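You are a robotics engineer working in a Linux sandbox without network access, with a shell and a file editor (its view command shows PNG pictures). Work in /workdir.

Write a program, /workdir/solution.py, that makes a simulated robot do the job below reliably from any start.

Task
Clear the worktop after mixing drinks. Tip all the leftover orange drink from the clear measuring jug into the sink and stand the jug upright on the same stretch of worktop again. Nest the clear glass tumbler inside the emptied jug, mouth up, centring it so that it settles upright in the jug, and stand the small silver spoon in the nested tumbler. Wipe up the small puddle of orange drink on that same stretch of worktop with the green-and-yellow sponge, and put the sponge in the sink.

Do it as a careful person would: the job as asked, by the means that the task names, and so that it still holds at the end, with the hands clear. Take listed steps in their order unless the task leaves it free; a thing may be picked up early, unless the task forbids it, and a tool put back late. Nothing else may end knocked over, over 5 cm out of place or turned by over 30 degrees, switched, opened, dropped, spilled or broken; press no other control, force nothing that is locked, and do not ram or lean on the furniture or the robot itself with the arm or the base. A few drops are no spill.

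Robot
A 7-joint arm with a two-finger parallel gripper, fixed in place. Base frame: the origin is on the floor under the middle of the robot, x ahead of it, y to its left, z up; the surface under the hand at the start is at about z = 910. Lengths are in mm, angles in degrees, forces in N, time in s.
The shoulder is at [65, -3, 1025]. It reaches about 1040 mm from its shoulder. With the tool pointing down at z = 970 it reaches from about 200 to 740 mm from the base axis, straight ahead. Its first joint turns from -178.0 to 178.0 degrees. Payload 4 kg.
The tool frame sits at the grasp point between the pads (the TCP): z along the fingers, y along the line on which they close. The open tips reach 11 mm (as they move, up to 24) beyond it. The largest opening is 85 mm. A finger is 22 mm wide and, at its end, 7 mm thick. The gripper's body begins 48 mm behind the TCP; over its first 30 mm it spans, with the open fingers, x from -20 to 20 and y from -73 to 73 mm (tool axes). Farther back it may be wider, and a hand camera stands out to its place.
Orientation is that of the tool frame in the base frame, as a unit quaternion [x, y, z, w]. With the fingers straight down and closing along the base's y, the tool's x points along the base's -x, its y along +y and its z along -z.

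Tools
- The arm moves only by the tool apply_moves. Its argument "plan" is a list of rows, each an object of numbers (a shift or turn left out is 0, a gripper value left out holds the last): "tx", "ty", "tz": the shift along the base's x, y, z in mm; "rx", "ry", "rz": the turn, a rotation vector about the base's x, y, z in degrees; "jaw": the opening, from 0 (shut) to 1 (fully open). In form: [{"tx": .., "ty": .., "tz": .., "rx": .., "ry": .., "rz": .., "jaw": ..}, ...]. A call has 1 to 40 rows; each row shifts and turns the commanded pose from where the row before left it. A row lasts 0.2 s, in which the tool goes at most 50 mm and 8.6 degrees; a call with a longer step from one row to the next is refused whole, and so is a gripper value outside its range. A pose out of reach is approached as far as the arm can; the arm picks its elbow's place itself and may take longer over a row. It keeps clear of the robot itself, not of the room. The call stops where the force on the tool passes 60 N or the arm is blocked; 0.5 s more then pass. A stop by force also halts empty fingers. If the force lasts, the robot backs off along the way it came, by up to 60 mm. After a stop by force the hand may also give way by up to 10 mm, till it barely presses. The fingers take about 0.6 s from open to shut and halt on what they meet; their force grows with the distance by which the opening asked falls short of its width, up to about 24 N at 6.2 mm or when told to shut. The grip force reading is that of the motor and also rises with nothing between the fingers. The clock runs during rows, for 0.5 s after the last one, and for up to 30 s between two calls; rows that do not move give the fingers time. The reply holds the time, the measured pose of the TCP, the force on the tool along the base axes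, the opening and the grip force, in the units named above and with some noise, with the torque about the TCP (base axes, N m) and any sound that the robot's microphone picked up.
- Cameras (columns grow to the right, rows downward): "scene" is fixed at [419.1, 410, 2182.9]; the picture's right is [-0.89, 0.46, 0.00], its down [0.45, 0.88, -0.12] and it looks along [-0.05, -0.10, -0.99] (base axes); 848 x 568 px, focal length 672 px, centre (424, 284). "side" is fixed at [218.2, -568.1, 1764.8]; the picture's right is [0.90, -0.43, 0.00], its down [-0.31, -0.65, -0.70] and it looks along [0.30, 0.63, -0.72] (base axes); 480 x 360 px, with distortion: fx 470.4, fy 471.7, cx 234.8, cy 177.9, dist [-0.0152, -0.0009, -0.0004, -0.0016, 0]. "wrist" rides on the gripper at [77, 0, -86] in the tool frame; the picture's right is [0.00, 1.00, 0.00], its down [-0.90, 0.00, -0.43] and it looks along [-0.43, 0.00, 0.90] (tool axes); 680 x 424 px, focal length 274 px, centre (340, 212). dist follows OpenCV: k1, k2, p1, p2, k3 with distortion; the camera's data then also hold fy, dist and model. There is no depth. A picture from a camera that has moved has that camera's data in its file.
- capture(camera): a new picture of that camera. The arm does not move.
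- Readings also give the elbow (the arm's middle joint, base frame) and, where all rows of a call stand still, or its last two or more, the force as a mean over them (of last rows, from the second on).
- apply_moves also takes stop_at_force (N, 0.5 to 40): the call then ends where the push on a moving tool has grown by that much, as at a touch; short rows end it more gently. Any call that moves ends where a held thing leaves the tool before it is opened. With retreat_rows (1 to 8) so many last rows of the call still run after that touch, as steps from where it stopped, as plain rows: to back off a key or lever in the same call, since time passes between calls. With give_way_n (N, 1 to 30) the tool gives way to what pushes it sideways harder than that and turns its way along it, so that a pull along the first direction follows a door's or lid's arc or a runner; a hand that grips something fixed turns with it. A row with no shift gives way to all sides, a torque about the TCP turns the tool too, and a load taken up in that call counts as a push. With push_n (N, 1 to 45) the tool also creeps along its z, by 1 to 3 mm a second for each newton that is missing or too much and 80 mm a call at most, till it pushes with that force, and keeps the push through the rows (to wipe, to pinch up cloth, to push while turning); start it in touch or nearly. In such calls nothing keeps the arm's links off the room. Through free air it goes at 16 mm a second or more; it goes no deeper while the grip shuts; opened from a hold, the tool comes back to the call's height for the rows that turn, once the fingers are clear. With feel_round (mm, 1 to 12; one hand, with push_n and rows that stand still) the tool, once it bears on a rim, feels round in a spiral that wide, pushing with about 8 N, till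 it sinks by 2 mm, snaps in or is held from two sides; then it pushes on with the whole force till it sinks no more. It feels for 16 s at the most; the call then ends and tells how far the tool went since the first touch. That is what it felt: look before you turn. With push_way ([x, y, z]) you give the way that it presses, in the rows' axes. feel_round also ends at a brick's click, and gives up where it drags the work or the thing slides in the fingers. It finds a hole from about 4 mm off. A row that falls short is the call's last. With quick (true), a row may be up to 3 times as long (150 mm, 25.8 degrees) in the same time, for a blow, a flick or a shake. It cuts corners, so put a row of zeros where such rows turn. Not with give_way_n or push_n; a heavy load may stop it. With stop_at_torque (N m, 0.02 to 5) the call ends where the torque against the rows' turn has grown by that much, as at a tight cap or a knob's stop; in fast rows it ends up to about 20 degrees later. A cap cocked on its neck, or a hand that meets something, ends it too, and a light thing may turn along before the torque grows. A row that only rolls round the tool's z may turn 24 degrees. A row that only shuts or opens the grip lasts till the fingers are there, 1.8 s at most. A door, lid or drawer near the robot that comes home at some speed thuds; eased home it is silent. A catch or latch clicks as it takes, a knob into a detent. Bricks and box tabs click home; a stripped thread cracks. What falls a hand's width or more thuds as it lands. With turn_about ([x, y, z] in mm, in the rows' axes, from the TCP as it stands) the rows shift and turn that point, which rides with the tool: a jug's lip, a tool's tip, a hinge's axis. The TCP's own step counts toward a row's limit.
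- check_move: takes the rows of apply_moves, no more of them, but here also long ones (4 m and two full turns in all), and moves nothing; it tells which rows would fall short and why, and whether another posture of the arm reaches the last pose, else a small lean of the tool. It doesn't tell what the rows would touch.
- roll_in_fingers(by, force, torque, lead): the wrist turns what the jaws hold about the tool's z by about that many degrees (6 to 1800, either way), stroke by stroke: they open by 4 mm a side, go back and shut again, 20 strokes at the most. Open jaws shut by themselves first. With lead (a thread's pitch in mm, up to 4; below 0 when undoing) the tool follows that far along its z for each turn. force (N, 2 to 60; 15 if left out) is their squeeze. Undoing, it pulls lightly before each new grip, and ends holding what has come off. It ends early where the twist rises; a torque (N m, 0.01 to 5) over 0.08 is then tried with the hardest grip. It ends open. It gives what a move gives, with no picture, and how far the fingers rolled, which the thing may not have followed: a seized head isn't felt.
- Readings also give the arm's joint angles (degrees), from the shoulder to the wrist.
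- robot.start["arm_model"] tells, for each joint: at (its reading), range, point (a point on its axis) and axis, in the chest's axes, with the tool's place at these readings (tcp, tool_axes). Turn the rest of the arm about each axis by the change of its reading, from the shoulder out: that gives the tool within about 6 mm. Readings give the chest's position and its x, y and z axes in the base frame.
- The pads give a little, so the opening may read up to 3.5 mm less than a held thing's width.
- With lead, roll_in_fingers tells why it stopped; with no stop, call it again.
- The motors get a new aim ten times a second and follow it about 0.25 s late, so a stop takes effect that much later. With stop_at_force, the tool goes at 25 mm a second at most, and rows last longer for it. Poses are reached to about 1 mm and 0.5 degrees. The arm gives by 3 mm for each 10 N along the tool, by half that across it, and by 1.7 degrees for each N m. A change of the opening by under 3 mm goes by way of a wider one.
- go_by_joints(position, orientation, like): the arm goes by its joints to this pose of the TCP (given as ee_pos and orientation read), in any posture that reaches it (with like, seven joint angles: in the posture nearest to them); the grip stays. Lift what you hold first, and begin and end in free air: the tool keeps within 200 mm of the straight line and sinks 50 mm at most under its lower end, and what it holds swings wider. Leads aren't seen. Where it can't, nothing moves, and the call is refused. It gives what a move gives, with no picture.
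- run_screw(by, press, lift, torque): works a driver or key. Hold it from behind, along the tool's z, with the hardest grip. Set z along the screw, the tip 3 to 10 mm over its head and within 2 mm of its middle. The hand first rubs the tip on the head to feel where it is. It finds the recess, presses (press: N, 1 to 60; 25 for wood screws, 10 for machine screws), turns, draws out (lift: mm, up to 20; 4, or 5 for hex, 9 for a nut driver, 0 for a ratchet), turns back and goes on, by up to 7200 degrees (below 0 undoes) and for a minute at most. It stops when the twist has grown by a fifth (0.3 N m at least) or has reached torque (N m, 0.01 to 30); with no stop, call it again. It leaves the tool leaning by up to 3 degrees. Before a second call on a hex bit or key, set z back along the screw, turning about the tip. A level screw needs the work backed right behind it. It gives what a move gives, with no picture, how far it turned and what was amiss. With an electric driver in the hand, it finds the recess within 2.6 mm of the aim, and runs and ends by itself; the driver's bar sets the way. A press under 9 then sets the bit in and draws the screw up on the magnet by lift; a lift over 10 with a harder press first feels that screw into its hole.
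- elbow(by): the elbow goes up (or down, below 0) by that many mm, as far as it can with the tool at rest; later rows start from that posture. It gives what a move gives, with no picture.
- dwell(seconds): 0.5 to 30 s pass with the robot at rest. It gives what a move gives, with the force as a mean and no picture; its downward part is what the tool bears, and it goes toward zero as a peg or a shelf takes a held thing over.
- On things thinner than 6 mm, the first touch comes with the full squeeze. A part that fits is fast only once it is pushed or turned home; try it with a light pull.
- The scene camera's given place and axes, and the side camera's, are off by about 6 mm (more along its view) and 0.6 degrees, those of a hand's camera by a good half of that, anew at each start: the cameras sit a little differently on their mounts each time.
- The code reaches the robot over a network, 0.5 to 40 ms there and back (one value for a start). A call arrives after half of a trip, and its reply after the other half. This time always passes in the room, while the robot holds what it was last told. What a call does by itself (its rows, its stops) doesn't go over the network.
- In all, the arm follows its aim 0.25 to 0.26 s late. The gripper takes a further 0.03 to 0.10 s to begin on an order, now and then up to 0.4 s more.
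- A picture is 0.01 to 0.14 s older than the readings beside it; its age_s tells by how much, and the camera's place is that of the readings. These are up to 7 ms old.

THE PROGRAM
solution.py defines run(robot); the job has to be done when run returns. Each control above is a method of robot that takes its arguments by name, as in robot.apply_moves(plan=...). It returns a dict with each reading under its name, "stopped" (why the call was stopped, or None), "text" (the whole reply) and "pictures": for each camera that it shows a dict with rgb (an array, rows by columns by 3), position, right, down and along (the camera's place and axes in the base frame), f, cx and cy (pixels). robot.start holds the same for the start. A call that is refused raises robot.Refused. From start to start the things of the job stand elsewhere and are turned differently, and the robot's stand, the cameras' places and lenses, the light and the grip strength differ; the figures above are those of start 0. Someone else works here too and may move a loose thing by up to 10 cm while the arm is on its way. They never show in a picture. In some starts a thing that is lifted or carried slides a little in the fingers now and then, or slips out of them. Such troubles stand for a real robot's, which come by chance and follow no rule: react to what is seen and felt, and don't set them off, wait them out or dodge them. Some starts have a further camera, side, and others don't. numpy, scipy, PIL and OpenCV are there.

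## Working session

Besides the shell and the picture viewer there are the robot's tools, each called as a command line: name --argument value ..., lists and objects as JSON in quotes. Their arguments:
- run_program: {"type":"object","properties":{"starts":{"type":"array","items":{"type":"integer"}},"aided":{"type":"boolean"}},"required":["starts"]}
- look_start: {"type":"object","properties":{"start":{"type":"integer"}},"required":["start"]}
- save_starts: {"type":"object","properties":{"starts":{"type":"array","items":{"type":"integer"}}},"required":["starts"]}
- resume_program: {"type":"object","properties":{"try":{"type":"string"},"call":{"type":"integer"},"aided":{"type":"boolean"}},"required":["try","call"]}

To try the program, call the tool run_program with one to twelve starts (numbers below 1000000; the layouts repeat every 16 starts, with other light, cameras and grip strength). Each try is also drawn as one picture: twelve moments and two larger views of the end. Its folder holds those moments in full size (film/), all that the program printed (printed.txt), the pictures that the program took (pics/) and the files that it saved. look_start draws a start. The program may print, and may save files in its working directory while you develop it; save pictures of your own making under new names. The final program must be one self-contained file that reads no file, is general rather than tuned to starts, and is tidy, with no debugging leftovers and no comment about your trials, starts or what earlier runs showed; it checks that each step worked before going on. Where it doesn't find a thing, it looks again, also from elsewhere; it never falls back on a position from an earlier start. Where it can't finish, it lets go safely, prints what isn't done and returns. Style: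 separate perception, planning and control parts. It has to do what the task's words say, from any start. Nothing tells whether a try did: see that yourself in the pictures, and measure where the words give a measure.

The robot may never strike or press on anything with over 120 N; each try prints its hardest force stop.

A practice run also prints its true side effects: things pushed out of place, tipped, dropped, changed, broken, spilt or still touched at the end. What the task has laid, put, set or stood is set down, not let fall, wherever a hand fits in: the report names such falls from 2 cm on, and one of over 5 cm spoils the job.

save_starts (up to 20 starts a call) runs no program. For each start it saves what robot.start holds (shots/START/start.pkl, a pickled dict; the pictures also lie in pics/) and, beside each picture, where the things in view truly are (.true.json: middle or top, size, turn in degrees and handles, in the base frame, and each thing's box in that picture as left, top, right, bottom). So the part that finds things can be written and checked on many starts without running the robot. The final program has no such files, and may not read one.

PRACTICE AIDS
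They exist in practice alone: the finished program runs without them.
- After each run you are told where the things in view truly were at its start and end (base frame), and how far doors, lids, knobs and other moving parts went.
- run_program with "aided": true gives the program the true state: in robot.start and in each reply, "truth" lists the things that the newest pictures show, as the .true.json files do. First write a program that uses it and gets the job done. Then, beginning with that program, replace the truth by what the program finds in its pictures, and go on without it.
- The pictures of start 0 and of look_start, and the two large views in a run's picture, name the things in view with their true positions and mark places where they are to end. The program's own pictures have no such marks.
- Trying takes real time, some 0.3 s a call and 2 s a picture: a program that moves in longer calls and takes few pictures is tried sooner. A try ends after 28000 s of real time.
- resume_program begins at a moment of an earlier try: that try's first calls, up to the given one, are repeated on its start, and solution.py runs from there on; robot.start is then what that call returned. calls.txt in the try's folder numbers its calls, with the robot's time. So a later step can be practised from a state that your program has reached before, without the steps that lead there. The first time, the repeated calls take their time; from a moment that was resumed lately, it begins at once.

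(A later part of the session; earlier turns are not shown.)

```bash
cd /workdir && cat src/f_job.py
```

```text
# =============================================================================================
# The job
# =============================================================================================

# Where the survey looks, in the kitchen frame, and the camera's roll and lean.
SURVEY = [(570, -150, -70, -10), (780, -200, -50, 10), (830, -60, 20, 25), (640, 30, 0, 15), (430, 90, 0, 15),
          (390, -110, 60, 0), (400, -260, 20, 0)]
# What is added to these, survey by survey.
SURVEY_CHANGES = [(0, 0, 0, 0), (0, 0, 30, 10), (0, -20, -30, -10)]
ATTEMPTS = 12


class Worker:
    """Looks, picks up and sets down, and keeps track of where the things are."""

    def __init__(self, robot):
        self.arm, self.planner = Arm(robot), Planner(robot.start)
        self.things, self.wrist_fix, self.surveys = None, np.eye(4), 0

    # ---- Looking

    def snap(self):
        return View(self.arm.picture("wrist"), self.arm.opening, self.wrist_fix)

    def look(self, target, distance, **how):
        arm, planner = self.arm, self.planner
        views = planner.views(self.things, arm.held, arm.grasp, target, distance, **how)
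        self.travel(*planner.with_route(self.things, views, arm.joints, arm.opening, arm.held, arm.grasp, count=1))
        return self.snap()

    def find_worktop(self):
        views = [View(self.arm.picture("scene"))]
        for angle in (60.0, -120.0, 60.0):
            kitchen = find_kitchen(views)
            if kitchen is not None:
                return kitchen
            self.arm.go(self.arm.aim @ spin(z=angle))
            views.append(self.snap())
        raise Trouble("the worktop is not to be seen")

    def survey(self):
        """Looks over the whole stretch of worktop, each time from other places, and finds everything anew."""
        proven = self.things is not None and self.things.puddle is not None
        known = self.things if proven else Things(self.find_worktop())
        kitchen, change = known.kitchen, SURVEY_CHANGES[self.surveys % len(SURVEY_CHANGES)]
        self.surveys += 1
        self.things = replace(known, bystanders=[(*apply(kitchen, MIDDLE)[:2], 480.0, SPOON_POST[1])])
        views = []
        for x, y, roll, lean in np.add(SURVEY, change):
            with suppress(NoPlan):
                views.append(self.look(apply(kitchen, [x, y, 0.0]), 400.0, roll=roll, lean=lean))
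        if len(views) < 4:
            raise Trouble("the hand camera cannot get over the worktop")
        scene = View(self.arm.picture("scene"))
        self.wrist_fix = calibrate_wrist(views, kitchen)
        kitchen = align_kitchen(views, kitchen)
        calibrate_scene(scene, views, kitchen)
        self.things = find_things(views, scene, kitchen, known)

    def need(self, *names):
        for name in names:
            if getattr(self.things, name) is None:
                raise Trouble(f"the {name} is not to be seen")

    def relocate(self, name, view):
        """Finds a thing again in one view. Returns the move that has carried it there, and how far."""
        before, place = getattr(self.things, name), find_again(name, view, self.things)
        if place is None:
            raise Trouble(f"the {name} is not where it was")
        setattr(self.things, name, place)
        return place @ inverse(before), apart(before, place)

    def has_slid(self, view):
        """Whether the held thing has moved in the fingers; if so, the new hold is taken over."""
        arm = self.arm
        grasp = changed_hold(arm.held, view, arm.pose, arm.grasp)
        if grasp is not None:
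            arm.grasp = grasp
        return grasp is not None

    def past_load(self, view):
        """The view without the part that the held thing covers."""
        arm = self.arm
        return view.without(hull(arm.held, view.tool @ inverse(arm.grasp)), 9) if arm.held else view

    def sees_moved(self, view):
        """Whether the view shows that the standing jug or tumbler has been moved; if so, its place is taken over."""
        for name in KEPT_UPRIGHT:
            before = getattr(self.things, name)
            if before is not None and name != self.arm.held:
                place = find_again(name, self.past_load(view), self.things)
                if place is not None and np.hypot(*(place - before)[:2, 3]) > 25.0:
                    setattr(self.things, name, place)
                    return True
        return False

    # ---- Moving

    def travel(self, plan):
        """To the start of a plan. Where that is low beside the jug or the tumbler, it looks and feels its way."""
        arm, goal, posture = self.arm, plan.path[0], plan.joints[0]
        route, descent = self.planner.route(self.things, arm.joints, posture, arm.opening, arm.held, arm.grasp)
        for joints in route:
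            arm.swing(self.planner.kinematics.frames(joints)[2], joints)
        if descent is None:
            return arm.swing(goal, posture)
        with arm.retracing(descent):
            if self.sees_moved(self.snap()) or arm.feel([*descent[1:-1], goal], 4.0):
                raise Trouble("something has come into the hand's way")

    def rise(self):
        """Raises the empty hand, and takes its fingers out of the camera's way."""
        with suppress(NoPlan):
            self.arm.go(self.planner.way_up(self.things, self.arm.aim, self.arm.joints, self.arm.opening).path)
            self.arm.set_fingers(FULLY_OPEN)

    def plan(self, step):
        """The plan for a step with the thing as it is held now."""
        arm = self.arm
        return step(self.things, arm.aim[None], arm.grasp[None], arm.joints[None], np.zeros(1))

    def aimed(self, path, name):
        """The path of a pick, put right by a look at the thing."""
        move, distance = self.relocate(name, self.snap())
        if distance > 20.0:
            raise Trouble(f"the {name} has moved")
        return move @ path

    def pick_up(self, name, pick):
        arm = self.arm
        arm.set_fingers(OPENINGS[name])
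        self.travel(pick)
        path = self.aimed(pick.path, name)
        with arm.retracing(path[:2]):
            if arm.feel([path[0], between(path[0], path[1], 3)[1]], 4.0):
                raise Trouble(f"the hand touched something on its way to the {name}")
            path = self.aimed(path, name)
            if name == "spoon":
                missed = arm.lower(path[1], 3.0, beyond=5.0, speed=8.0) > 5.0
            else:
                missed = arm.feel(path[1], 3.0 if name == "tumbler" else 8.0, speed=18.0)
            if missed:
                raise Trouble(f"the fingers came down on the {name}")
            arm.close_on(name, getattr(self.things, name))
        arm.go(path[2], speed=40.0, rest=0)
        arm.go(path[3:], speed=80.0)
        self.has_slid(self.snap())

    def take(self, name):
        """Picks a thing up for its step; where it stands badly for that, brings it to a better place first."""
        for patience in (2.0, np.inf, np.inf):
            if self.arm.held == name:
                return
            self.need(name)
            pick, direct = self.planner.pick(self.things, name, self.arm.joints, patience)
            self.pick_up(name, pick)
            if not direct:
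                self.put(self.planner.bring_near)
        if self.arm.held != name:
            raise NoPlan(f"the {name} cannot be taken for its step")

    def put(self, choose_way):
        """Stands the held thing on the worktop, by the way that the planner's `choose_way` gives."""
        arm, name = self.arm, self.arm.held
        for _ in range(5):
            grasp = as_let_go(arm.aim, arm.grasp) if hangs_loosely(name, arm.grasp) else arm.grasp
            plan = choose_way(self.things, name, arm.aim, grasp, arm.joints)
            path, place = plan.path, plan.path[-1] @ inverse(grasp)
            if name in KEPT_UPRIGHT:
                arm.go(path[:-2])
            else:
                self.travel(plan)
            view = self.snap()
            if self.has_slid(view) or self.sees_moved(view):
                continue
            if arm.lower(path[-1], 2.5, beyond=25.0) < 8.0:
                arm.let_go()
                setattr(self.things, name, place)
                arm.go(backed_off(arm.aim, STANDOFF), speed=50.0)
                self.relocate(name, self.snap())
                return
            arm.go(path[-3], speed=60.0)
            if not self.has_slid(self.snap()):
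                self.things.bystanders.append((*place[:2, 3], 10.0, 20.0))
        raise Trouble(f"the {name} does not come to stand")

    def clear_hand(self):
        """Sets down whatever is held, at a good place or else right where it is, and raises the hand."""
        arm = self.arm
        if arm.held:
            with suppress(Trouble, NoPlan):
                self.put(self.planner.bring_near)
        if arm.held:
            arm.feel(pose(at_height(arm.aim[:3, 3], self.things.level - SINK_DEPTH), arm.aim[:3, :3]), 2.5)
            arm.let_go()
            arm.go(backed_off(arm.aim, STANDOFF), speed=50.0)
        if self.things:
            self.rise()


class Job(Worker):
    """The steps. Each one ends with a check, and can be begun again after trouble."""

    def empty_jug(self):
        arm = self.arm
        if self.surveys < 3:
            self.need("jug", "tumbler", "spoon", "sponge", "puddle")
        for _ in range(6):
            self.take("jug")
            if hangs_loosely("jug", arm.grasp):
                self.put(self.planner.put_back)
                continue
            path = self.plan(self.planner.pour).path
            arm.go(path[:10])
            if self.has_slid(self.snap()):
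                continue
            with arm.retracing(path[9:]):
                arm.go(path[10:14], turning=25.0, rest=0)
                arm.go(path[14:], turning=12.0)
                arm.rest(3.0)
            arm.go(path[-2:8:-1])
            view = self.snap()
            self.has_slid(view)
            if drink_left(view, arm.pose @ inverse(arm.grasp)) < 0.15:
                return
        raise Trouble("there is still drink in the jug")

    def move_jug(self):
        if self.arm.held != "jug":
            picks = self.planner.picks_to_fetch(self.things, "jug")
            self.pick_up("jug", *self.planner.with_route(self.things, picks, self.arm.joints, OPENINGS["jug"], count=1))
        self.put(self.planner.stand_jug)

    def stand_jug(self):
        """Sets the held jug down; or moves the standing jug, if it would block one of the steps to come."""
        self.need("jug")
        if self.arm.held == "jug" or not self.arm.held and self.planner.outlook(self.things) >= HOPELESS:
            self.move_jug()

    def take_for_jug(self, name):
        """Like take; where the jug stands badly for this step or a later one, that is moved first."""
        self.stand_jug()
        try:
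            self.take(name)
        except NoPlan:
            if self.arm.held:
                raise
            self.move_jug()
            self.take(name)

    def look_at_jug(self, **how):
        return self.look(self.things.jug[:3, 3] + 100.0 * UP, 270.0, **how)

    def see_nested(self, view):
        self.relocate("jug", view)
        self.things.tumbler, self.things.nested = None, find_nested([view], self.things)
        if self.things.nested is None:
            raise Trouble("the tumbler does not stand in the jug")

    def nest_tumbler(self):
        arm = self.arm
        if self.things.nested is not None:
            return
        self.take_for_jug("tumbler")
        for _ in range(6):
            path, jug = self.plan(self.planner.nest).path, self.things.jug
            arm.go(path[:9], speed=100.0)
            view = self.snap()
            slid, (_, moved) = self.has_slid(view), self.relocate("jug", view)
            if slid or moved > 8.0:
                continue
            path = pose((self.things.jug - jug)[:3, 3]) @ path[8:]
            with arm.retracing(path):
                if arm.lower(path, 3.0, beyond=45.0) < 0.0:
                    arm.let_go()
                    arm.unwedge("tumbler")
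            arm.go(path[::-1][1:], speed=60.0)
            if not arm.held:
                return self.see_nested(self.snap())
        raise Trouble("the tumbler does not go into the jug")

    def stand_spoon(self):
        arm = self.arm
        if self.things.spoon_stands:
            return
        if self.things.nested is None:
            raise Trouble("the tumbler is not to be seen in the jug")
        self.take_for_jug("spoon")
        for _ in range(4):
            self.see_nested(self.look_at_jug(high=14.0, aside=25.0))
            plan = self.plan(self.planner.stand)
            self.travel(plan)
            if not self.has_slid(self.snap()):
                break
        with arm.retracing(plan.path[:4]):
            height = arm.lower(plan.path[:4], 1.5, beyond=14.0)
            if not -9.0 < height < 15.0:
                raise Trouble("the spoon does not go into the tumbler")
        arm.let_go()
        arm.go(shift(z=height) @ plan.path[4:], speed=40.0)
        self.things.spoon, self.things.spoon_stands = None, True
        views = [self.look_at_jug(lean=lean) for lean in (35.0, 0.0)]
        self.see_nested(views[-1])
        if not spoon_stands(views, self.things):
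            raise Trouble("the spoon does not stand in the tumbler")

    def wipe_puddle(self):
        arm = self.arm
        self.need("puddle")
        self.take("sponge")
        puddle = self.things.puddle
        for _ in range(4):
            plan = self.plan(self.planner.wipe)
            self.travel(plan)
            with arm.retracing(plan.path[:2]):
                height = arm.lower(plan.path[1], 4.0, beyond=20.0)
                if abs(height) > 15.0:
                    raise Trouble("the sponge does not come to bear on the worktop")
                middle, *ends = shift(z=height - 1.0) @ plan.path[1:]
                arm.go(ends[:2] * 3 + [middle] + ends[2:] * 2 + [middle], speed=70.0)
            arm.go(plan.path[0], speed=80.0)
            views = [self.past_load(self.look(puddle[:3, 3], 260.0, high=16.0, aside=aside, lean=lean))
                     for aside, lean in ((30.0, 0.0), (-30.0, 10.0))]
            if puddle_left(views, self.things) < 0.14:
                return
        raise Trouble("some of the puddle is left")

    def lay_sponge_in_sink(self):
        arm, kitchen = self.arm, self.things.kitchen
        if arm.held or self.things.sponge is not None:
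            self.take("sponge")
            plan = self.planner.into_sink(self.things, arm.grasp, arm.joints)
            self.travel(plan)
            with arm.retracing(plan.path):
                arm.go(shift(z=45.0) @ plan.path[-1], speed=100.0)
                if arm.lower(plan.path[-1], 2.0, beyond=20.0) > 20.0:
                    raise Trouble("the sponge met something in the sink")
                arm.let_go()
            arm.go(plan.path[0])
            self.things.sponge = None
        if not sponge_in_sink(self.look(apply(kitchen, [0.0, -40.0, -SINK_DEPTH]), 420.0), kitchen):
            raise Trouble("the sponge is not to be seen in the sink")

    def attempt(self, step, afresh):
        """Tries a step till it works. After trouble the hand is cleared and everything is looked at anew."""
        for _ in range(ATTEMPTS):
            try:
                if afresh:
                    self.clear_hand()
                    self.survey()
                step()
                return True
            except (Trouble, NoPlan) as trouble:
                print(f"Trouble: {trouble}")
                afresh = True
        return False

    def do(self):
        """Returns what isn't done. A step that fails takes the rest of its chore with it."""
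        chores = [[(self.empty_jug, "tip the drink into the sink"),
                   (self.stand_jug, "stand the jug on the worktop"),
                   (self.nest_tumbler, "nest the tumbler in the jug"),
                   (self.stand_spoon, "stand the spoon in the tumbler")],
                  [(self.wipe_puddle, "wipe up the puddle"),
                   (self.lay_sponge_in_sink, "put the sponge in the sink")]]
        undone, afresh = [], True
        for chore in chores:
            for k, (step, _) in enumerate(chore):
                afresh = not self.attempt(step, afresh)
                if afresh:
                    undone += [words for _, words in chore[k:]]
                    break
        with suppress(Trouble):
            self.clear_hand()
        return undone


def run(robot):
    undone = Job(robot).do()
    print("Not done: " + "; ".join(undone) + "." if undone else "The job is done.")
```

run_program --starts '[250,251,252,253]' --aided true

```text
start 250: the program ran to its end; ended at 184 s after 68 calls; force stops 0; side effects: sponge was laid on the spill, not wiped over it; picture: runs/037_start250/film.png
truly, at the start (base frame, mm): sponge middle [663.0, 288.0, 926.0]; sink bowl inside top [278.0, 561.0, 740.0], turned -45.0 degrees; measuring jug middle [795.0, 145.0, 982.0], turned -45.0 degrees; sink bowl middle [279.0, 562.0, 752.0], turned -45.0 degrees; right sink unit worktop top [732.0, 99.0, 910.0], turned -45.0 degrees; tumbler middle [660.0, 74.0, 956.0], turned 69.0 degrees; spoon middle [825.0, -203.0, 919.0], turned -82.0 degrees
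truly, at the end (base frame, mm): sponge middle [663.0, 288.0, 926.0]; sink bowl inside top [278.0, 561.0, 740.0], turned -45.0 degrees; measuring jug middle [583.0, -68.0, 982.0], turned -63.0 degrees; sink bowl middle [279.0, 562.0, 752.0], turned -45.0 degrees; right sink unit worktop top [732.0, 99.0, 910.0], turned -45.0 degrees; tumbler middle [660.0, 74.0, 956.0], turned 69.0 degrees; spoon middle [825.0, -203.0, 919.0], turned -82.0 degrees; funnel middle [944.0, -46.0, 972.0], turned -45.0 degrees
truly, parts that move: sink unit cupboard drawer slides from 0 (shut) to 475 (open) mm: 0 at the start, 0 to 0 on the way, 0 at the end; tap spout turns from 0 (shut) to 60 (open) degrees: 0 at the start, 0 to 0 on the way, 0 at the end; tap lever turns from 0 (shut) to 40 (open) degrees: -0 at the start, -0 to -0 on the way, -0 at the end
undone [True, True] clock 184.2 real 377

start 251: the program ran to its end; ended at 265 s after 101 calls; force stops 0; side effects: sponge was laid on the spill, not wiped over it; picture: runs/037_start251/film.png
truly, at the start (base frame, mm): sponge middle [696.0, -236.0, 926.0]; sink bowl inside top [543.0, 200.0, 740.0], turned -90.0 degrees; measuring jug middle [595.0, -471.0, 982.0], turned 92.0 degrees; sink bowl middle [544.0, 200.0, 752.0], turned -90.0 degrees; right sink unit worktop top [538.0, -447.0, 910.0], turned -90.0 degrees; tumbler middle [521.0, -234.0, 956.0], turned -126.0 degrees; spoon middle [365.0, -533.0, 919.0], turned -172.0 degrees; tap spout middle [700.0, 200.0, 1182.0], turned to 0.0 degrees (shut 0.0, open 60.0)
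truly, at the end (base frame, mm): sponge middle [696.0, -236.0, 926.0]; sink bowl inside top [543.0, 200.0, 740.0], turned -90.0 degrees; measuring jug middle [332.0, -402.0, 982.0], turned 32.0 degrees; sink bowl middle [544.0, 200.0, 752.0], turned -90.0 degrees; right sink unit worktop top [538.0, -447.0, 910.0], turned -90.0 degrees; tumbler middle [521.0, -234.0, 956.0], turned -126.0 degrees; spoon middle [365.0, -533.0, 919.0], turned -172.0 degrees; sink unit cupboard drawer middle [475.0, -493.0, 788.0], slid to 0.0 (shut 0.0, open 475.0); funnel middle [599.0, -700.0, 972.0], turned -90.0 degrees; wooden spoon middle [748.0, -520.0, 918.0], turned -90.0 degrees
truly, parts that move: tap spout turns from 0 (shut) to 60 (open) degrees: 0 at the start, 0 to 0 on the way, 0 at the end; sink unit cupboard drawer slides from 0 (shut) to 475 (open) mm: 0 at the start, 0 to 0 on the way, 0 at the end; tap lever turns from 0 (shut) to 40 (open) degrees: -0 at the start, -0 to -0 on the way, -0 at the end
Trouble: the jug has moved
undone [True, True] clock 264.5 real 521

start 252: the program ran to its end; ended at 179 s after 71 calls; force stops 0; side effects: sponge was laid on the spill, not wiped over it; picture: runs/037_start252/film.png
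truly, at the start (base frame, mm): sponge middle [596.0, -50.0, 927.0]; sink bowl inside top [593.0, 250.0, 740.0], turned -90.0 degrees; measuring jug middle [666.0, -358.0, 982.0], turned -177.0 degrees; sink bowl middle [594.0, 250.0, 752.0], turned -90.0 degrees; right sink unit worktop top [588.0, -397.0, 910.0], turned -90.0 degrees; tumbler middle [606.0, -153.0, 956.0], turned -58.0 degrees; spoon middle [501.0, -393.0, 919.0], turned 67.0 degrees; tap spout middle [750.0, 250.0, 1182.0], turned to 0.0 degrees (shut 0.0, open 60.0)
truly, at the end (base frame, mm): sponge middle [596.0, -50.0, 927.0]; sink bowl inside top [593.0, 250.0, 740.0], turned -90.0 degrees; measuring jug middle [383.0, -350.0, 982.0], turned -104.0 degrees; sink bowl middle [594.0, 250.0, 752.0], turned -90.0 degrees; right sink unit worktop top [588.0, -397.0, 910.0], turned -90.0 degrees; tumbler middle [606.0, -153.0, 956.0], turned -58.0 degrees; spoon middle [501.0, -393.0, 919.0], turned 67.0 degrees
truly, parts that move: tap spout turns from 0 (shut) to 60 (open) degrees: 0 at the start, 0 to 0 on the way, 0 at the end; sink unit cupboard drawer slides from 0 (shut) to 475 (open) mm: 0 at the start, 0 to 0 on the way, 0 at the end; tap lever turns from 0 (shut) to 40 (open) degrees: -0 at the start, -0 to -0 on the way, -0 at the end
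undone [True, True] clock 178.6 real 356

start 253: the program ran to its end; ended at 190 s after 73 calls; force stops 0; side effects: sponge was laid on the spill, not wiped over it; picture: runs/037_start253/film.png
truly, at the start (base frame, mm): sponge middle [580.0, 475.0, 926.0]; sink bowl inside top [242.0, 596.0, 740.0], turned -45.0 degrees; measuring jug middle [663.0, 242.0, 982.0], turned -124.0 degrees; sink bowl middle [243.0, 597.0, 752.0], turned -45.0 degrees; right sink unit worktop top [697.0, 135.0, 910.0], turned -45.0 degrees; tumbler middle [459.0, 349.0, 956.0], turned 26.0 degrees; spoon middle [622.0, -136.0, 919.0], turned -5.0 degrees
truly, at the end (base frame, mm): sponge middle [580.0, 475.0, 926.0]; sink bowl inside top [242.0, 596.0, 740.0], turned -45.0 degrees; measuring jug middle [556.0, 60.0, 982.0], turned -84.0 degrees; sink bowl middle [243.0, 597.0, 752.0], turned -45.0 degrees; right sink unit worktop top [697.0, 135.0, 910.0], turned -45.0 degrees; tumbler middle [459.0, 349.0, 956.0], turned 26.0 degrees; spoon middle [622.0, -136.0, 919.0], turned -5.0 degrees; funnel middle [921.0, 2.0, 972.0], turned -45.0 degrees
truly, parts that move: sink unit cupboard drawer slides from 0 (shut) to 475 (open) mm: 0 at the start, 0 to 0 on the way, 0 at the end; tap spout turns from 0 (shut) to 60 (open) degrees: 0 at the start, 0 to 0 on the way, 0 at the end; tap lever turns from 0 (shut) to 40 (open) degrees: -0 at the start, -0 to -0 on the way, -0 at the end
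undone [True, True] clock 189.6 real 368
```

```bash
cd /workdir && for s in 250 251 252 253; do echo == $s; grep -E "!!!|HELD|find_in_hand|MOVED|drink_left|close_on|let_go" runs/037_start$s/dev.txt | cut -c1-230; done
```

```text
== 250
!!! shallow 29.99678158500619 8.0
29 empty_jug/take/pick_up/pick_up/<lambda>/close_on/set_fingers 77.0 [793.6, 99.2, 1067.7] F [-0.6, -0.9, 0.6] w 4.8 30.3 q [4, 41, 1, 50, -10, 60, 13] 
30 empty_jug/take/pick_up/pick_up/<lambda>/close_on/set_fingers/rest 78.0 [793.7, 99.2, 1067.7] F [-1.2, -0.4, 0.6] w 4.8 29.8 q [4, 41, 1, 50, -10, 60, 13] 
   HELD jug true centre in tool [-30.9 -39.6  83.3] thought [-23.5 -40.7  62.9] tilt 0 w 4.8
   # find_in_hand jug score 17.9 apart 26.3 centre [-31.3 -40.7  83.5] turn [0.8 0.1 1.2] t2.2
   HELD jug true centre in tool [-30.8 -39.8  83.7] thought [-31.3 -40.7  83.5] tilt 0 w 4.8
   # find_in_hand jug score 18.8 apart 1.8 centre [-31.6 -41.   83.5] turn [-0.1 -0.2  0.3] t1.9
38 empty_jug/put/let_go/set_fingers 97.4 [791.9, 94.7, 1072.5] F [-0.4, -0.6, -0.1] w 34.0 0.0 q [3, 40, 0, 50, -10, 60, 14] 
39 empty_jug/put/let_go/set_fingers/rest 98.4 [791.9, 94.7, 1072.2] F [0.4, -0.6, 0.2] w 34.0 0.2 q [3, 40, 0, 50, -10, 60, 14] 
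49 empty_jug/take/pick_up/pick_up/close_on/set_fingers 119.1 [789.9, 93.6, 1046.1] F [-0.4, 0.2, 0.4] w 6.1 31.2 q [3, 40, -1, 55, -10, 56, 14] 
50 empty_jug/take/pick_up/pick_up/close_on/set_fingers/rest 120.1 [789.9, 93.4, 1046.1] F [0.0, 0.6, 0.7] w 6.1 30.6 q [3, 40, -1, 55, -10, 56, 14] 
   HELD jug true centre in tool [-18.2 -39.5  70.9] thought [-23.5 -40.7  62.9] tilt 6 w 4.6
   # find_in_hand jug score 15.1 apart 30.4 centre [-20.8 -42.1  73.4] turn [ 1.2  4.7 -1. ] t2.0
   HELD jug true centre in tool [-18.9 -40.5  70.5] thought [-20.8 -42.1  73.4] tilt 1 w 4.3
   # find_in_hand jug score 18.3 apart 11.1 centre [-20.9 -43.7  73. ] turn [ 2.  -0.2 -2. ] t4.6
   HELD jug true centre in tool [-15.9 -41.   72.8] thought [-20.8 -42.1  73.4] tilt 4 w 4.6
   # find_in_hand jug score 12.2 apart 45.8 centre [-13.2 -39.   77.2] turn [-2.4  8.2  0.8] t2.7
   # drink_left 0.014 t0.0
   HELD jug true centre in tool [-11.  -41.1  75.6] thought [-13.2 -39.   77.2] tilt 2 w 4.2
   # find_in_hand jug score 10.3 apart 13.6 centre [-14.  -41.2  75.8] turn [ 2.1 -1.4 -0.9] t5.3
65 stand_jug/stand_jug/move_jug/put/let_go/set_fingers 181.1 [566.1, -116.4, 1055.7] F [-0.4, 0.9, 0.1] w 34.0 0.0 q [1, 18, 26, 87, -20, 62, 23] 
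66 stand_jug/stand_jug/move_jug/put/let_go/set_fingers/rest 182.1 [566.1, -116.4, 1055.7] F [-0.2, 0.7, 0.4] w 34.0 0.1 q [1, 18, 26, 87, -20, 62, 23] 
!!! undone [True, True] clock 184.2 real 377
== 251
!!! shallow 29.99678158500619 5.0
31 empty_jug/take/pick_up/pick_up/<lambda>/close_on/set_fingers 77.5 [618.0, -433.8, 1071.2] F [-1.5, 0.2, 0.2] w 3.0 17.9 q [-39, 35, 1, 61, -4, 54, 14] 
32 empty_jug/take/pick_up/pick_up/<lambda>/close_on/set_fingers/rest 78.5 [618.1, -433.7, 1071.2] F [-0.6, -0.3, 0.0] w 3.0 18.2 q [-39, 35, 1, 61, -4, 54, 14] 
   HELD jug true centre in tool [-45.7  39.1  79.5] thought [-35.9  40.7  55.8] tilt 2 w 3.0
   # find_in_hand jug score 16.4 apart 36.3 centre [-45.7  40.1  80.9] turn [ 1.7 -0.6 -2.5] t4.0
   HELD jug true centre in tool [-46.8  38.1  79.5] thought [-45.7  40.1  80.9] tilt 2 w 3.0
   # find_in_hand jug score 17.5 apart 2.4 centre [-46.2  39.5  81.6] turn [-0.  -0.   0.4] t3.8
40 empty_jug/put/let_go/set_fingers 99.3 [618.2, -431.9, 1072.9] F [-0.4, 0.8, 0.2] w 34.2 0.1 q [-37, 34, 3, 62, -3, 54, 10] 
41 empty_jug/put/let_go/set_fingers/rest 100.4 [618.2, -431.8, 1072.4] F [-0.5, -0.1, 0.5] w 34.2 0.0 q [-37, 34, 3, 62, -3, 54, 10] 
!!! Trouble: the jug has moved
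82 empty_jug/take/pick_up/pick_up/close_on/set_fingers 203.2 [618.7, -431.8, 1046.7] F [0.9, -0.5, -0.9] w 6.2 21.3 q [-39, 35, 0, 65, -6, 50, 18] 
83 empty_jug/take/pick_up/pick_up/close_on/set_fingers/rest 204.3 [618.8, -431.7, 1046.7] F [0.0, -1.2, 0.1] w 6.2 21.1 q [-39, 35, 0, 65, -6, 50, 18] 
   HELD jug true centre in tool [-36.5  39.1  55.7] thought [-35.9  40.7  55.8] tilt 0 w 6.2
   # find_in_hand jug score 15.5 apart 14.9 centre [-35.8  40.5  57.5] turn [-3.4 -0.2  2.2] t2.4
   HELD jug true centre in tool [-36.7  38.5  55.7] thought [-35.9  40.7  55.8] tilt 0 w 6.2
   # find_in_hand jug score 15.4 apart 5.6 centre [-35.9  39.1  56.1] turn [-1.2  0.8  0.5] t3.0
   HELD jug true centre in tool [-36.8  39.5  55.1] thought [-35.9  40.7  55.8] tilt 1 w 6.2
   # find_in_hand jug score 11.2 apart 9.8 centre [-36.9  39.7  54.9] turn [ 1.2 -1.5 -0.7] t2.6
   # drink_left 0.034 t0.0
   HELD jug true centre in tool [-37.   39.   55.5] thought [-35.9  40.7  55.8] tilt 1 w 6.2
   # find_in_hand jug score 12.9 apart 13.3 centre [-37.9  41.7  57.5] turn [-2.6 -0.1 -0.7] t2.8
98 stand_jug/stand_jug/move_jug/put/let_go/set_fingers 261.4 [375.9, -403.6, 1046.8] F [0.1, 0.3, -0.1] w 34.0 0.0 q [-25, 16, 16, 96, 25, 53, -59] 
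99 stand_jug/stand_jug/move_jug/put/let_go/set_fingers/rest 262.4 [375.9, -403.6, 1046.9] F [-0.1, -0.4, -0.3] w 34.0 0.1 q [-25, 16, 16, 96, 25, 53, -59] 
!!! undone [True, True] clock 264.5 real 521
== 252
!!! shallow 34.60891181310511 5.0
30 empty_jug/take/pick_up/pick_up/<lambda>/close_on/set_fingers 74.4 [676.0, -300.1, 1073.0] F [0.8, -0.1, -0.8] w 4.8 37.2 q [-28, 44, 0, 37, -5, 84, 30] 
31 empty_jug/take/pick_up/pick_up/<lambda>/close_on/set_fingers/rest 75.4 [676.1, -300.0, 1073.0] F [-0.2, 0.6, 0.1] w 4.8 36.7 q [-28, 44, 0, 37, -5, 84, 30] 
   HELD jug true centre in tool [-33.1  54.1  88. ] thought [-28.6  53.   59.5] tilt 0 w 4.9
   # find_in_hand jug score 9.5 apart 53.5 centre [-41.   56.2  78.6] turn [-2.3 -7.8  0.4] t2.2
   HELD jug true centre in tool [-33.1  53.5  88.6] thought [-41.   56.2  78.6] tilt 0 w 4.9
   # find_in_hand jug score 15.1 apart 39.8 centre [-35.5  57.3  92. ] turn [ 2.2  5.7 -3.2] t2.2
   HELD jug true centre in tool [-33.2  52.9  88.7] thought [-35.5  57.3  92. ] tilt 0 w 4.9
   # find_in_hand jug score 15.7 apart 5.8 centre [-35.8  56.1  89.3] turn [ 0.6  0.1 -0.5] t2.1
41 empty_jug/put/let_go/set_fingers 99.0 [680.4, -292.8, 1073.1] F [0.0, -0.2, 0.6] w 33.8 0.1 q [-26, 44, 1, 38, -4, 83, 26] 
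42 empty_jug/put/let_go/set_fingers/rest 100.1 [680.4, -292.8, 1072.9] F [0.4, -0.3, 0.2] w 33.8 0.1 q [-26, 44, 1, 38, -4, 83, 26] 
52 empty_jug/take/pick_up/pick_up/close_on/set_fingers 120.6 [680.0, -295.2, 1043.2] F [-1.0, 0.4, -0.2] w 5.9 37.1 q [-28, 44, 0, 43, -4, 78, 30] 
53 empty_jug/take/pick_up/pick_up/close_on/set_fingers/rest 121.7 [680.0, -295.1, 1043.2] F [0.5, 0.5, -0.2] w 5.9 37.4 q [-27, 44, 0, 43, -4, 78, 30] 
   HELD jug true centre in tool [-27.9  53.5  58.9] thought [-28.6  53.   59.5] tilt 0 w 5.9
   # find_in_hand jug score 12.1 apart 11.0 centre [-28.9  54.5  60. ] turn [-1.2 -0.2  2.4] t2.4
   HELD jug true centre in tool [-27.8  53.3  58.5] thought [-28.6  53.   59.5] tilt 1 w 5.9
   # find_in_hand jug score 10.7 apart 12.0 centre [-26.9  54.3  60.4] turn [-2.2  0.6  0.7] t2.7
   HELD jug true centre in tool [-27.4  53.3  58.1] thought [-28.6  53.   59.5] tilt 1 w 5.9
   # find_in_hand jug score 8.2 apart 15.7 centre [-25.   51.3  58. ] turn [-1.4  2.5  0.4] t2.8
   # drink_left 0.005 t0.0
   HELD jug true centre in tool [-27.2  53.1  58.3] thought [-28.6  53.   59.5] tilt 1 w 5.9
   # find_in_hand jug score 11.2 apart 17.1 centre [-29.7  55.4  58.1] turn [-0.2 -3.  -2.1] t2.6
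68 stand_jug/stand_jug/move_jug/put/let_go/set_fingers 175.4 [330.6, -323.5, 1043.4] F [0.0, -0.4, -0.1] w 34.3 0.1 q [-56, 21, 6, 83, -15, 85, 138] 
69 stand_jug/stand_jug/move_jug/put/let_go/set_fingers/rest 176.4 [330.6, -323.5, 1043.3] F [-0.1, -0.1, 0.4] w 34.3 0.0 q [-56, 21, 6, 83, -15, 85, 138] 
!!! undone [True, True] clock 178.6 real 356
== 253
!!! shallow 38.15455040070246 5.0
31 empty_jug/take/pick_up/pick_up/<lambda>/close_on/set_fingers 81.9 [613.7, 257.1, 1073.5] F [-0.2, -0.2, 0.3] w 4.2 37.0 q [26, 42, 2, 40, 0, 95, -118] 
32 empty_jug/take/pick_up/pick_up/<lambda>/close_on/set_fingers/rest 82.9 [613.7, 257.2, 1073.4] F [0.7, 1.0, 0.3] w 4.2 36.6 q [26, 42, 2, 40, 0, 95, -119] 
   HELD jug true centre in tool [ 13.1 -42.2  95.3] thought [ 12.4 -45.9  61.7] tilt 2 w 4.2
   # find_in_hand jug score 13.1 apart 42.9 centre [ 12.8 -43.2  96.1] turn [-1.8 -0.1  2. ] t4.0
   HELD jug true centre in tool [ 13.1 -41.3  95.3] thought [ 12.8 -43.2  96.1] tilt 3 w 4.2
   # find_in_hand jug score 15.2 apart 9.7 centre [ 11.5 -45.6 100. ] turn [ 0.6 -1.  -0.9] t4.0
40 empty_jug/put/let_go/set_fingers 105.1 [616.2, 256.3, 1077.5] F [-0.9, -0.4, -0.2] w 33.8 0.1 q [26, 43, 3, 38, 0, 96, -116] 
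41 empty_jug/put/let_go/set_fingers/rest 106.1 [616.2, 256.4, 1077.4] F [-0.3, 0.0, 0.2] w 33.8 0.0 q [26, 43, 3, 38, 0, 96, -116] 
54 empty_jug/take/pick_up/pick_up/close_on/set_fingers 134.7 [611.8, 270.7, 1042.7] F [0.1, -0.2, 0.7] w 5.1 37.9 q [20, 34, -3, 62, -8, 71, 51] 
55 empty_jug/take/pick_up/pick_up/close_on/set_fingers/rest 135.7 [611.8, 270.7, 1042.7] F [0.4, -0.5, -0.5] w 5.1 38.1 q [20, 34, -3, 62, -8, 71, 51] 
   HELD jug true centre in tool [-27.7  48.3  57.2] thought [-28.1  49.3  59.4] tilt 1 w 5.1
   # find_in_hand jug score 15.0 apart 12.3 centre [-29.1  51.9  58.3] turn [-1.7 -1.5  0.2] t2.3
   HELD jug true centre in tool [-27.6  48.8  57.9] thought [-28.1  49.3  59.4] tilt 1 w 5.1
   # find_in_hand jug score 12.0 apart 16.7 centre [-29.1  53.6  60.6] turn [-1.8 -1.8 -1.7] t2.6
   HELD jug true centre in tool [-27.2  49.1  58.1] thought [-28.1  49.3  59.4] tilt 1 w 5.1
   # find_in_hand jug score 7.0 apart 8.9 centre [-28.3  49.8  57.9] turn [-0.2 -1.9 -0.1] t2.2
   # drink_left -0.016 t0.0
   HELD jug true centre in tool [-27.6  48.6  58. ] thought [-28.1  49.3  59.4] tilt 1 w 5.1
   # find_in_hand jug score 10.5 apart 5.3 centre [-27.   48.7  56.5] turn [-0.  -0.7  0.3] t2.6
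70 stand_jug/stand_jug/move_jug/put/let_go/set_fingers 186.4 [502.6, 50.3, 1043.1] F [-0.1, 0.1, 0.7] w 33.9 0.0 q [5, 21, 13, 83, -20, 81, 125] 
71 stand_jug/stand_jug/move_jug/put/let_go/set_fingers/rest 187.4 [502.5, 50.4, 1042.8] F [0.3, 0.0, 0.3] w 33.9 0.1 q [5, 21, 13, 83, -20, 81, 125] 
!!! undone [True, True] clock 189.6 real 368
```

View /workdir/runs/037_start250/film.png

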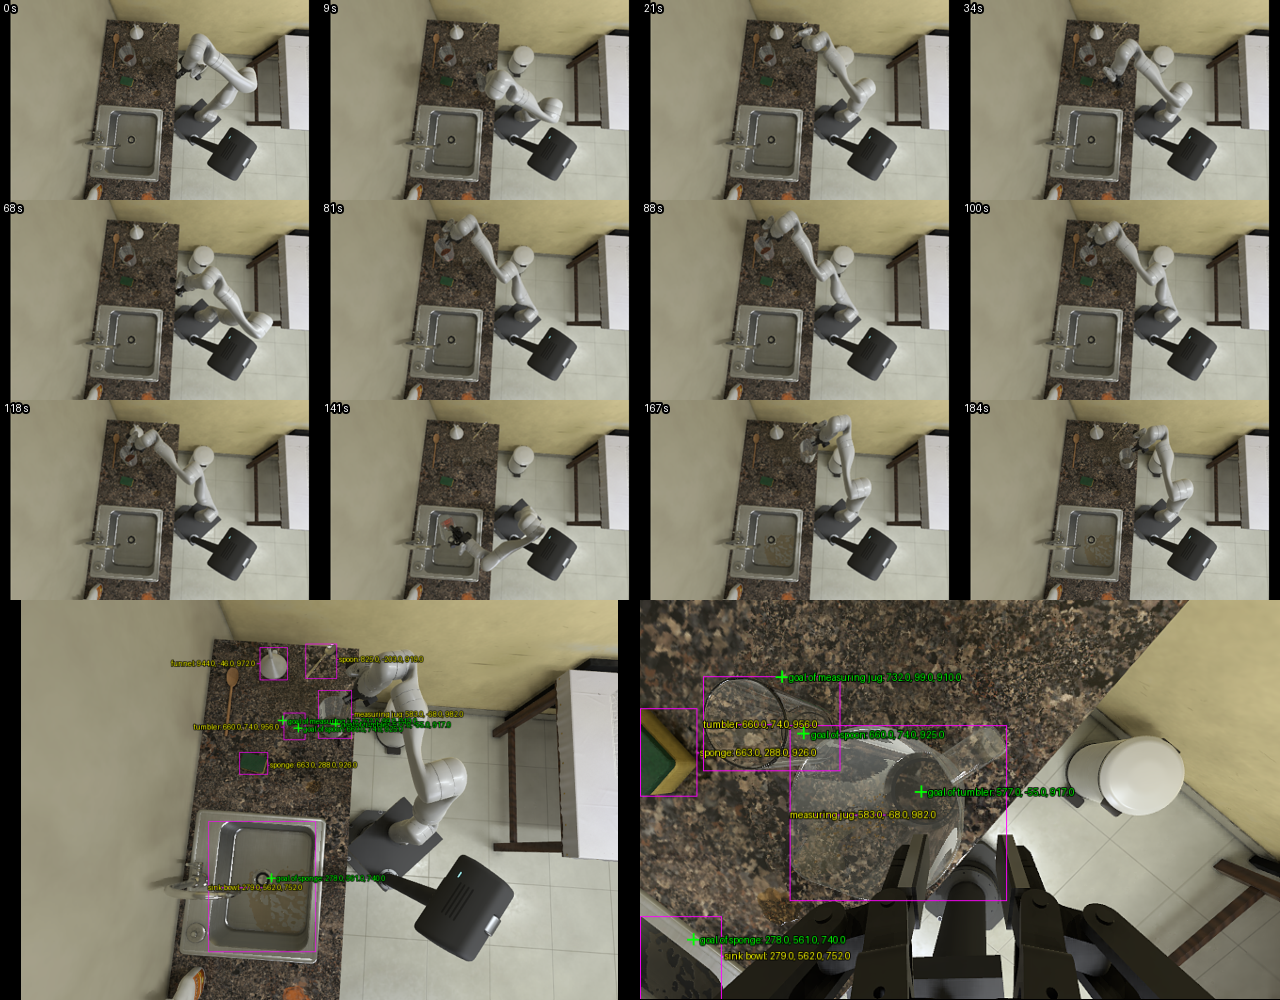

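```bash
cd /workdir && sed -i "s/^EXTRA=.*/EXTRA=()/" dev/x/spy.py && tail -1 dev/x/spy.py && grep -n "!!!" runs/034_start245/dev.txt runs/034_start246/dev.txt && n=$(grep -n "does not go into" runs/034_start245/dev.txt | head -1 | cut -d: -f1) && sed -n "$((n-62)),$((n+2))p" runs/034_start245/dev.txt | cut -c1-200
```

```text
EXTRA=()
runs/034_start245/dev.txt:120:!!! Trouble: the tumbler does not go into the jug
runs/034_start245/dev.txt:344:!!! undone [] clock 620.3 real 1756
runs/034_start246/dev.txt:121:!!! Trouble: nothing within reach
runs/034_start246/dev.txt:319:!!! undone [] clock 580.2 real 1705
42 stand_jug/stand_jug/move_jug/put/snap wrist
   HELD jug true centre in tool [-21.9  39.8  63.4] thought [-23.5  40.7  62.9] tilt 2 w 5.3
   # find_in_hand jug score 14.1 apart 9.6 centre [-21.6  40.7  62. ] turn [-1.8  0.7  1.2] t3.8
   # find tumbler n1 score 16.2 at [ 633.7 -365. ] err [-0.3 -1.   0. ] yaw -10 t0.1
43 stand_jug/stand_jug/move_jug/put/lower/feel 134.2 [464.6, -345.5, 1057.0] F [0.6, 0.2, -1.8] w 5.3 40.0 q [-39, 12, -4, 98, 15, 42, -20] 
44 stand_jug/stand_jug/move_jug/put/lower/feel 136.2 [465.1, -345.4, 1046.7] F [0.0, -0.1, -0.3] w 6.1 39.2 q [-38, 13, -4, 100, 16, 40, -21] stopped in row 7: the force on the tool changed by as much
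45 stand_jug/stand_jug/move_jug/put/let_go/set_fingers 137.1 [465.1, -345.3, 1046.6] F [-0.1, 0.1, -0.4] w 33.8 0.0 q [-38, 13, -4, 100, 16, 40, -21] 
46 stand_jug/stand_jug/move_jug/put/let_go/set_fingers/rest 138.1 [465.1, -345.4, 1046.8] F [-0.1, -0.4, -0.2] w 33.8 0.0 q [-38, 13, -4, 100, 16, 40, -21] 
47 stand_jug/stand_jug/move_jug/put/go 140.2 [455.7, -332.5, 1105.4] F [-0.3, 0.0, 0.1] w 33.8 0.1 q [-38, 8, -4, 94, 14, 50, -18] 
48 stand_jug/stand_jug/move_jug/put/snap wrist
   # find jug n1 score 13.4 at [ 427.7 -388.2] err [-0.4 -0.9  0.5] yaw 0 t0.8
49 nest_tumbler/nest_tumbler/take_for_jug/take/pick_up/set_fingers 147.1 [455.7, -332.5, 1105.2] F [-0.1, 0.1, -0.4] w 85.2 0.1 q [-38, 8, -4, 94, 14, 50, -18] 
50 nest_tumbler/nest_tumbler/take_for_jug/take/pick_up/set_fingers/rest 148.1 [455.7, -332.5, 1105.2] F [-0.1, 0.1, 0.4] w 85.2 0.1 q [-38, 8, -4, 94, 14, 50, -18] 
51 nest_tumbler/nest_tumbler/take_for_jug/take/pick_up/travel/swing 150.9 [542.1, -362.1, 1135.2] F [0.9, 0.3, -0.6] w 85.2 0.0 q [-34, 28, -2, 57, 10, 78, -28] 
52 nest_tumbler/nest_tumbler/take_for_jug/take/pick_up/travel/swing 153.2 [599.0, -339.0, 1131.2] F [0.4, 0.1, -0.4] w 85.2 0.2 q [-29, 46, 0, 22, 6, 104, -39] 
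53 nest_tumbler/nest_tumbler/take_for_jug/take/pick_up/travel/snap wrist
   # find jug n1 score 12.8 at [ 426.9 -387.9] err [-1.2 -0.6  0.5] yaw 0 t0.9
   # find tumbler n1 score 17.7 at [ 634.4 -365.5] err [ 0.4 -1.5  0. ] yaw -10 t0.1
54 nest_tumbler/nest_tumbler/take_for_jug/take/pick_up/travel/feel 159.9 [632.6, -360.2, 1061.2] F [-1.0, 0.4, -0.4] w 85.2 0.0 q [-29, 52, 1, 23, 6, 97, -40] 
55 nest_tumbler/nest_tumbler/take_for_jug/take/pick_up/aimed/snap wrist
   # find tumbler n1 score 14.8 at [ 634.4 -365. ] err [ 0.4 -1.   0. ] yaw -10 t0.1
56 nest_tumbler/nest_tumbler/take_for_jug/take/pick_up/feel 162.3 [633.4, -364.0, 1021.1] F [-1.1, 0.2, 0.0] w 85.2 0.0 q [-29, 50, 1, 34, 6, 88, -40] 
57 nest_tumbler/nest_tumbler/take_for_jug/take/pick_up/aimed/snap wrist
   # find tumbler n1 score 16.4 at [ 634.4 -365.5] err [ 0.4 -1.5  0. ] yaw -10 t0.1
58 nest_tumbler/nest_tumbler/take_for_jug/take/pick_up/feel 164.3 [633.8, -365.7, 1001.4] F [-0.2, 0.8, -0.1] w 85.2 0.0 q [-29, 50, 1, 38, 6, 84, -40] 
59 nest_tumbler/nest_tumbler/take_for_jug/take/pick_up/close_on/set_fingers 165.7 [633.6, -365.6, 1001.8] F [-1.1, 0.0, 0.1] w 78.2 41.3 q [-30, 50, 1, 38, 6, 84, -40] 
60 nest_tumbler/nest_tumbler/take_for_jug/take/pick_up/close_on/set_fingers/rest 166.7 [633.6, -365.7, 1001.8] F [0.1, -0.4, 0.0] w 78.2 40.9 q [-30, 50, 1, 38, 6, 84, -40] 
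61 nest_tumbler/nest_tumbler/take_for_jug/take/pick_up/go 167.6 [634.4, -365.9, 1015.1] F [0.7, 0.2, -2.4] w 78.2 40.7 q [-29, 51, 1, 34, 6, 88, -40] 
62 nest_tumbler/nest_tumbler/take_for_jug/take/pick_up/go 168.7 [627.8, -361.5, 1025.7] F [0.5, -1.1, -2.8] w 78.2 40.4 q [-29, 49, 1, 36, 6, 88, -40] 
63 nest_tumbler/nest_tumbler/take_for_jug/take/pick_up/snap wrist
   HELD tumbler true centre in tool [-9.7  0.2 44.7] thought [-8.   0.  44.7] tilt 0 w 78.2
   # find_in_hand tumbler score 19.4 apart 3.9 centre [-7.2  0.4 44. ] turn [-0.5  0.6 -0.1] t2.1
64 nest_tumbler/nest_tumbler/go 175.9 [427.0, -388.2, 1169.0] F [0.7, 1.3, -2.7] w 78.1 38.0 q [-43, 26, 0, 52, 5, 94, -32] 
65 nest_tumbler/nest_tumbler/snap wrist
   HELD tumbler true centre in tool [-8.1 -0.2 45.3] thought [-8.   0.  44.7] tilt 1 w 78.1
   # find_in_hand tumbler score 20.5 apart 24.1 centre [-12.3   0.7  47.8] turn [-1.9 -4.7 -1.2] t2.6
   # find jug n1 score 12.9 at [ 427.7 -388.9] err [-0.3 -2.   0.5] yaw -1 t1.0
66 nest_tumbler/nest_tumbler/go 182.3 [426.1, -389.6, 1172.8] F [0.4, 0.3, -3.0] w 78.1 38.8 q [-43, 21, 1, 59, 6, 86, -33] 
67 nest_tumbler/nest_tumbler/snap wrist
   HELD tumbler true centre in tool [-7.8 -0.3 45.4] thought [-12.3   0.7  47.8] tilt 6 w 78.1
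   # find_in_hand tumbler score 20.1 apart 23.1 centre [-7.2 -0.  45.8] turn [ 1.5  4.4 -0.9] t1.7
   # find jug n1 score 13.4 at [ 427.7 -388.9] err [-0.4 -1.8  0.5] yaw -0 t0.6
68 nest_tumbler/nest_tumbler/go 187.3 [426.1, -388.8, 1169.2] F [0.1, 1.0, -1.7] w 78.1 38.8 q [-44, 25, 1, 52, 4, 93, -32] 
69 nest_tumbler/nest_tumbler/snap wrist
   HELD tumbler true centre in tool [-7.7 -0.1 45.6] thought [-7.2 -0.  45.8] tilt 1 w 78.1
   # find_in_hand tumbler score 20.7 apart 26.2 centre [-13.    1.   47.8] turn [-1.8 -5.   0.7] t2.5
   # find jug n1 score 12.7 at [ 427.6 -388.7] err [-0.4 -1.6  0.5] yaw -0 t0.9
70 nest_tumbler/nest_tumbler/go 193.6 [425.5, -389.7, 1172.4] F [-0.6, 1.0, -2.1] w 78.1 38.7 q [-43, 21, 1, 60, 6, 86, -33] 
71 nest_tumbler/nest_tumbler/snap wrist
   HELD tumbler true centre in tool [-8.5  0.2 45.8] thought [-13.    1.   47.8] tilt 6 w 78.1
   # find_in_hand tumbler score 20.1 apart 27.2 centre [-7.2  0.2 45.8] turn [0.9 5.3 1.8] t1.5
   # find jug n1 score 13.0 at [ 427.6 -388.7] err [-0.4 -1.5  0.5] yaw -0 t0.6
72 nest_tumbler/nest_tumbler/go 198.5 [426.3, -389.1, 1169.8] F [-0.1, 0.4, -2.5] w 78.1 38.6 q [-44, 25, 1, 52, 4, 94, -32] 
73 nest_tumbler/nest_tumbler/snap wrist
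   HELD tumbler true centre in tool [-7.9  0.3 45.1] thought [-7.2  0.2 45.8] tilt 1 w 78.1
   # find_in_hand tumbler score 20.0 apart 26.6 centre [-12.9   1.   47.7] turn [-0.9 -5.2 -1.6] t2.7
   # find jug n1 score 12.7 at [ 427.6 -388.7] err [-0.4 -1.6  0.5] yaw -0 t0.7
74 nest_tumbler/nest_tumbler/go 204.7 [425.2, -390.3, 1172.3] F [1.2, -0.4, -2.3] w 78.1 38.4 q [-43, 21, 1, 60, 6, 86, -33] 
75 nest_tumbler/nest_tumbler/snap wrist
   HELD tumbler true centre in tool [-8.   0.2 45.8] thought [-12.9   1.   47.7] tilt 6 w 78.1
   # find_in_hand tumbler score 20.2 apart 24.9 centre [-7.6  0.3 46.3] turn [0.6 4.9 1.7] t2.6
   # find jug n1 score 12.6 at [ 427.6 -388.7] err [-0.4 -1.5  0.5] yaw -0 t1.0
!!! Trouble: the tumbler does not go into the jug
76 clear_hand/put/go 214.8 [504.6, -129.1, 1177.6] F [-0.5, 0.3, -2.3] w 78.1 38.4 q [-11, 18, -2, 62, 10, 96, -74] 
77 clear_hand/put/snap wrist
```

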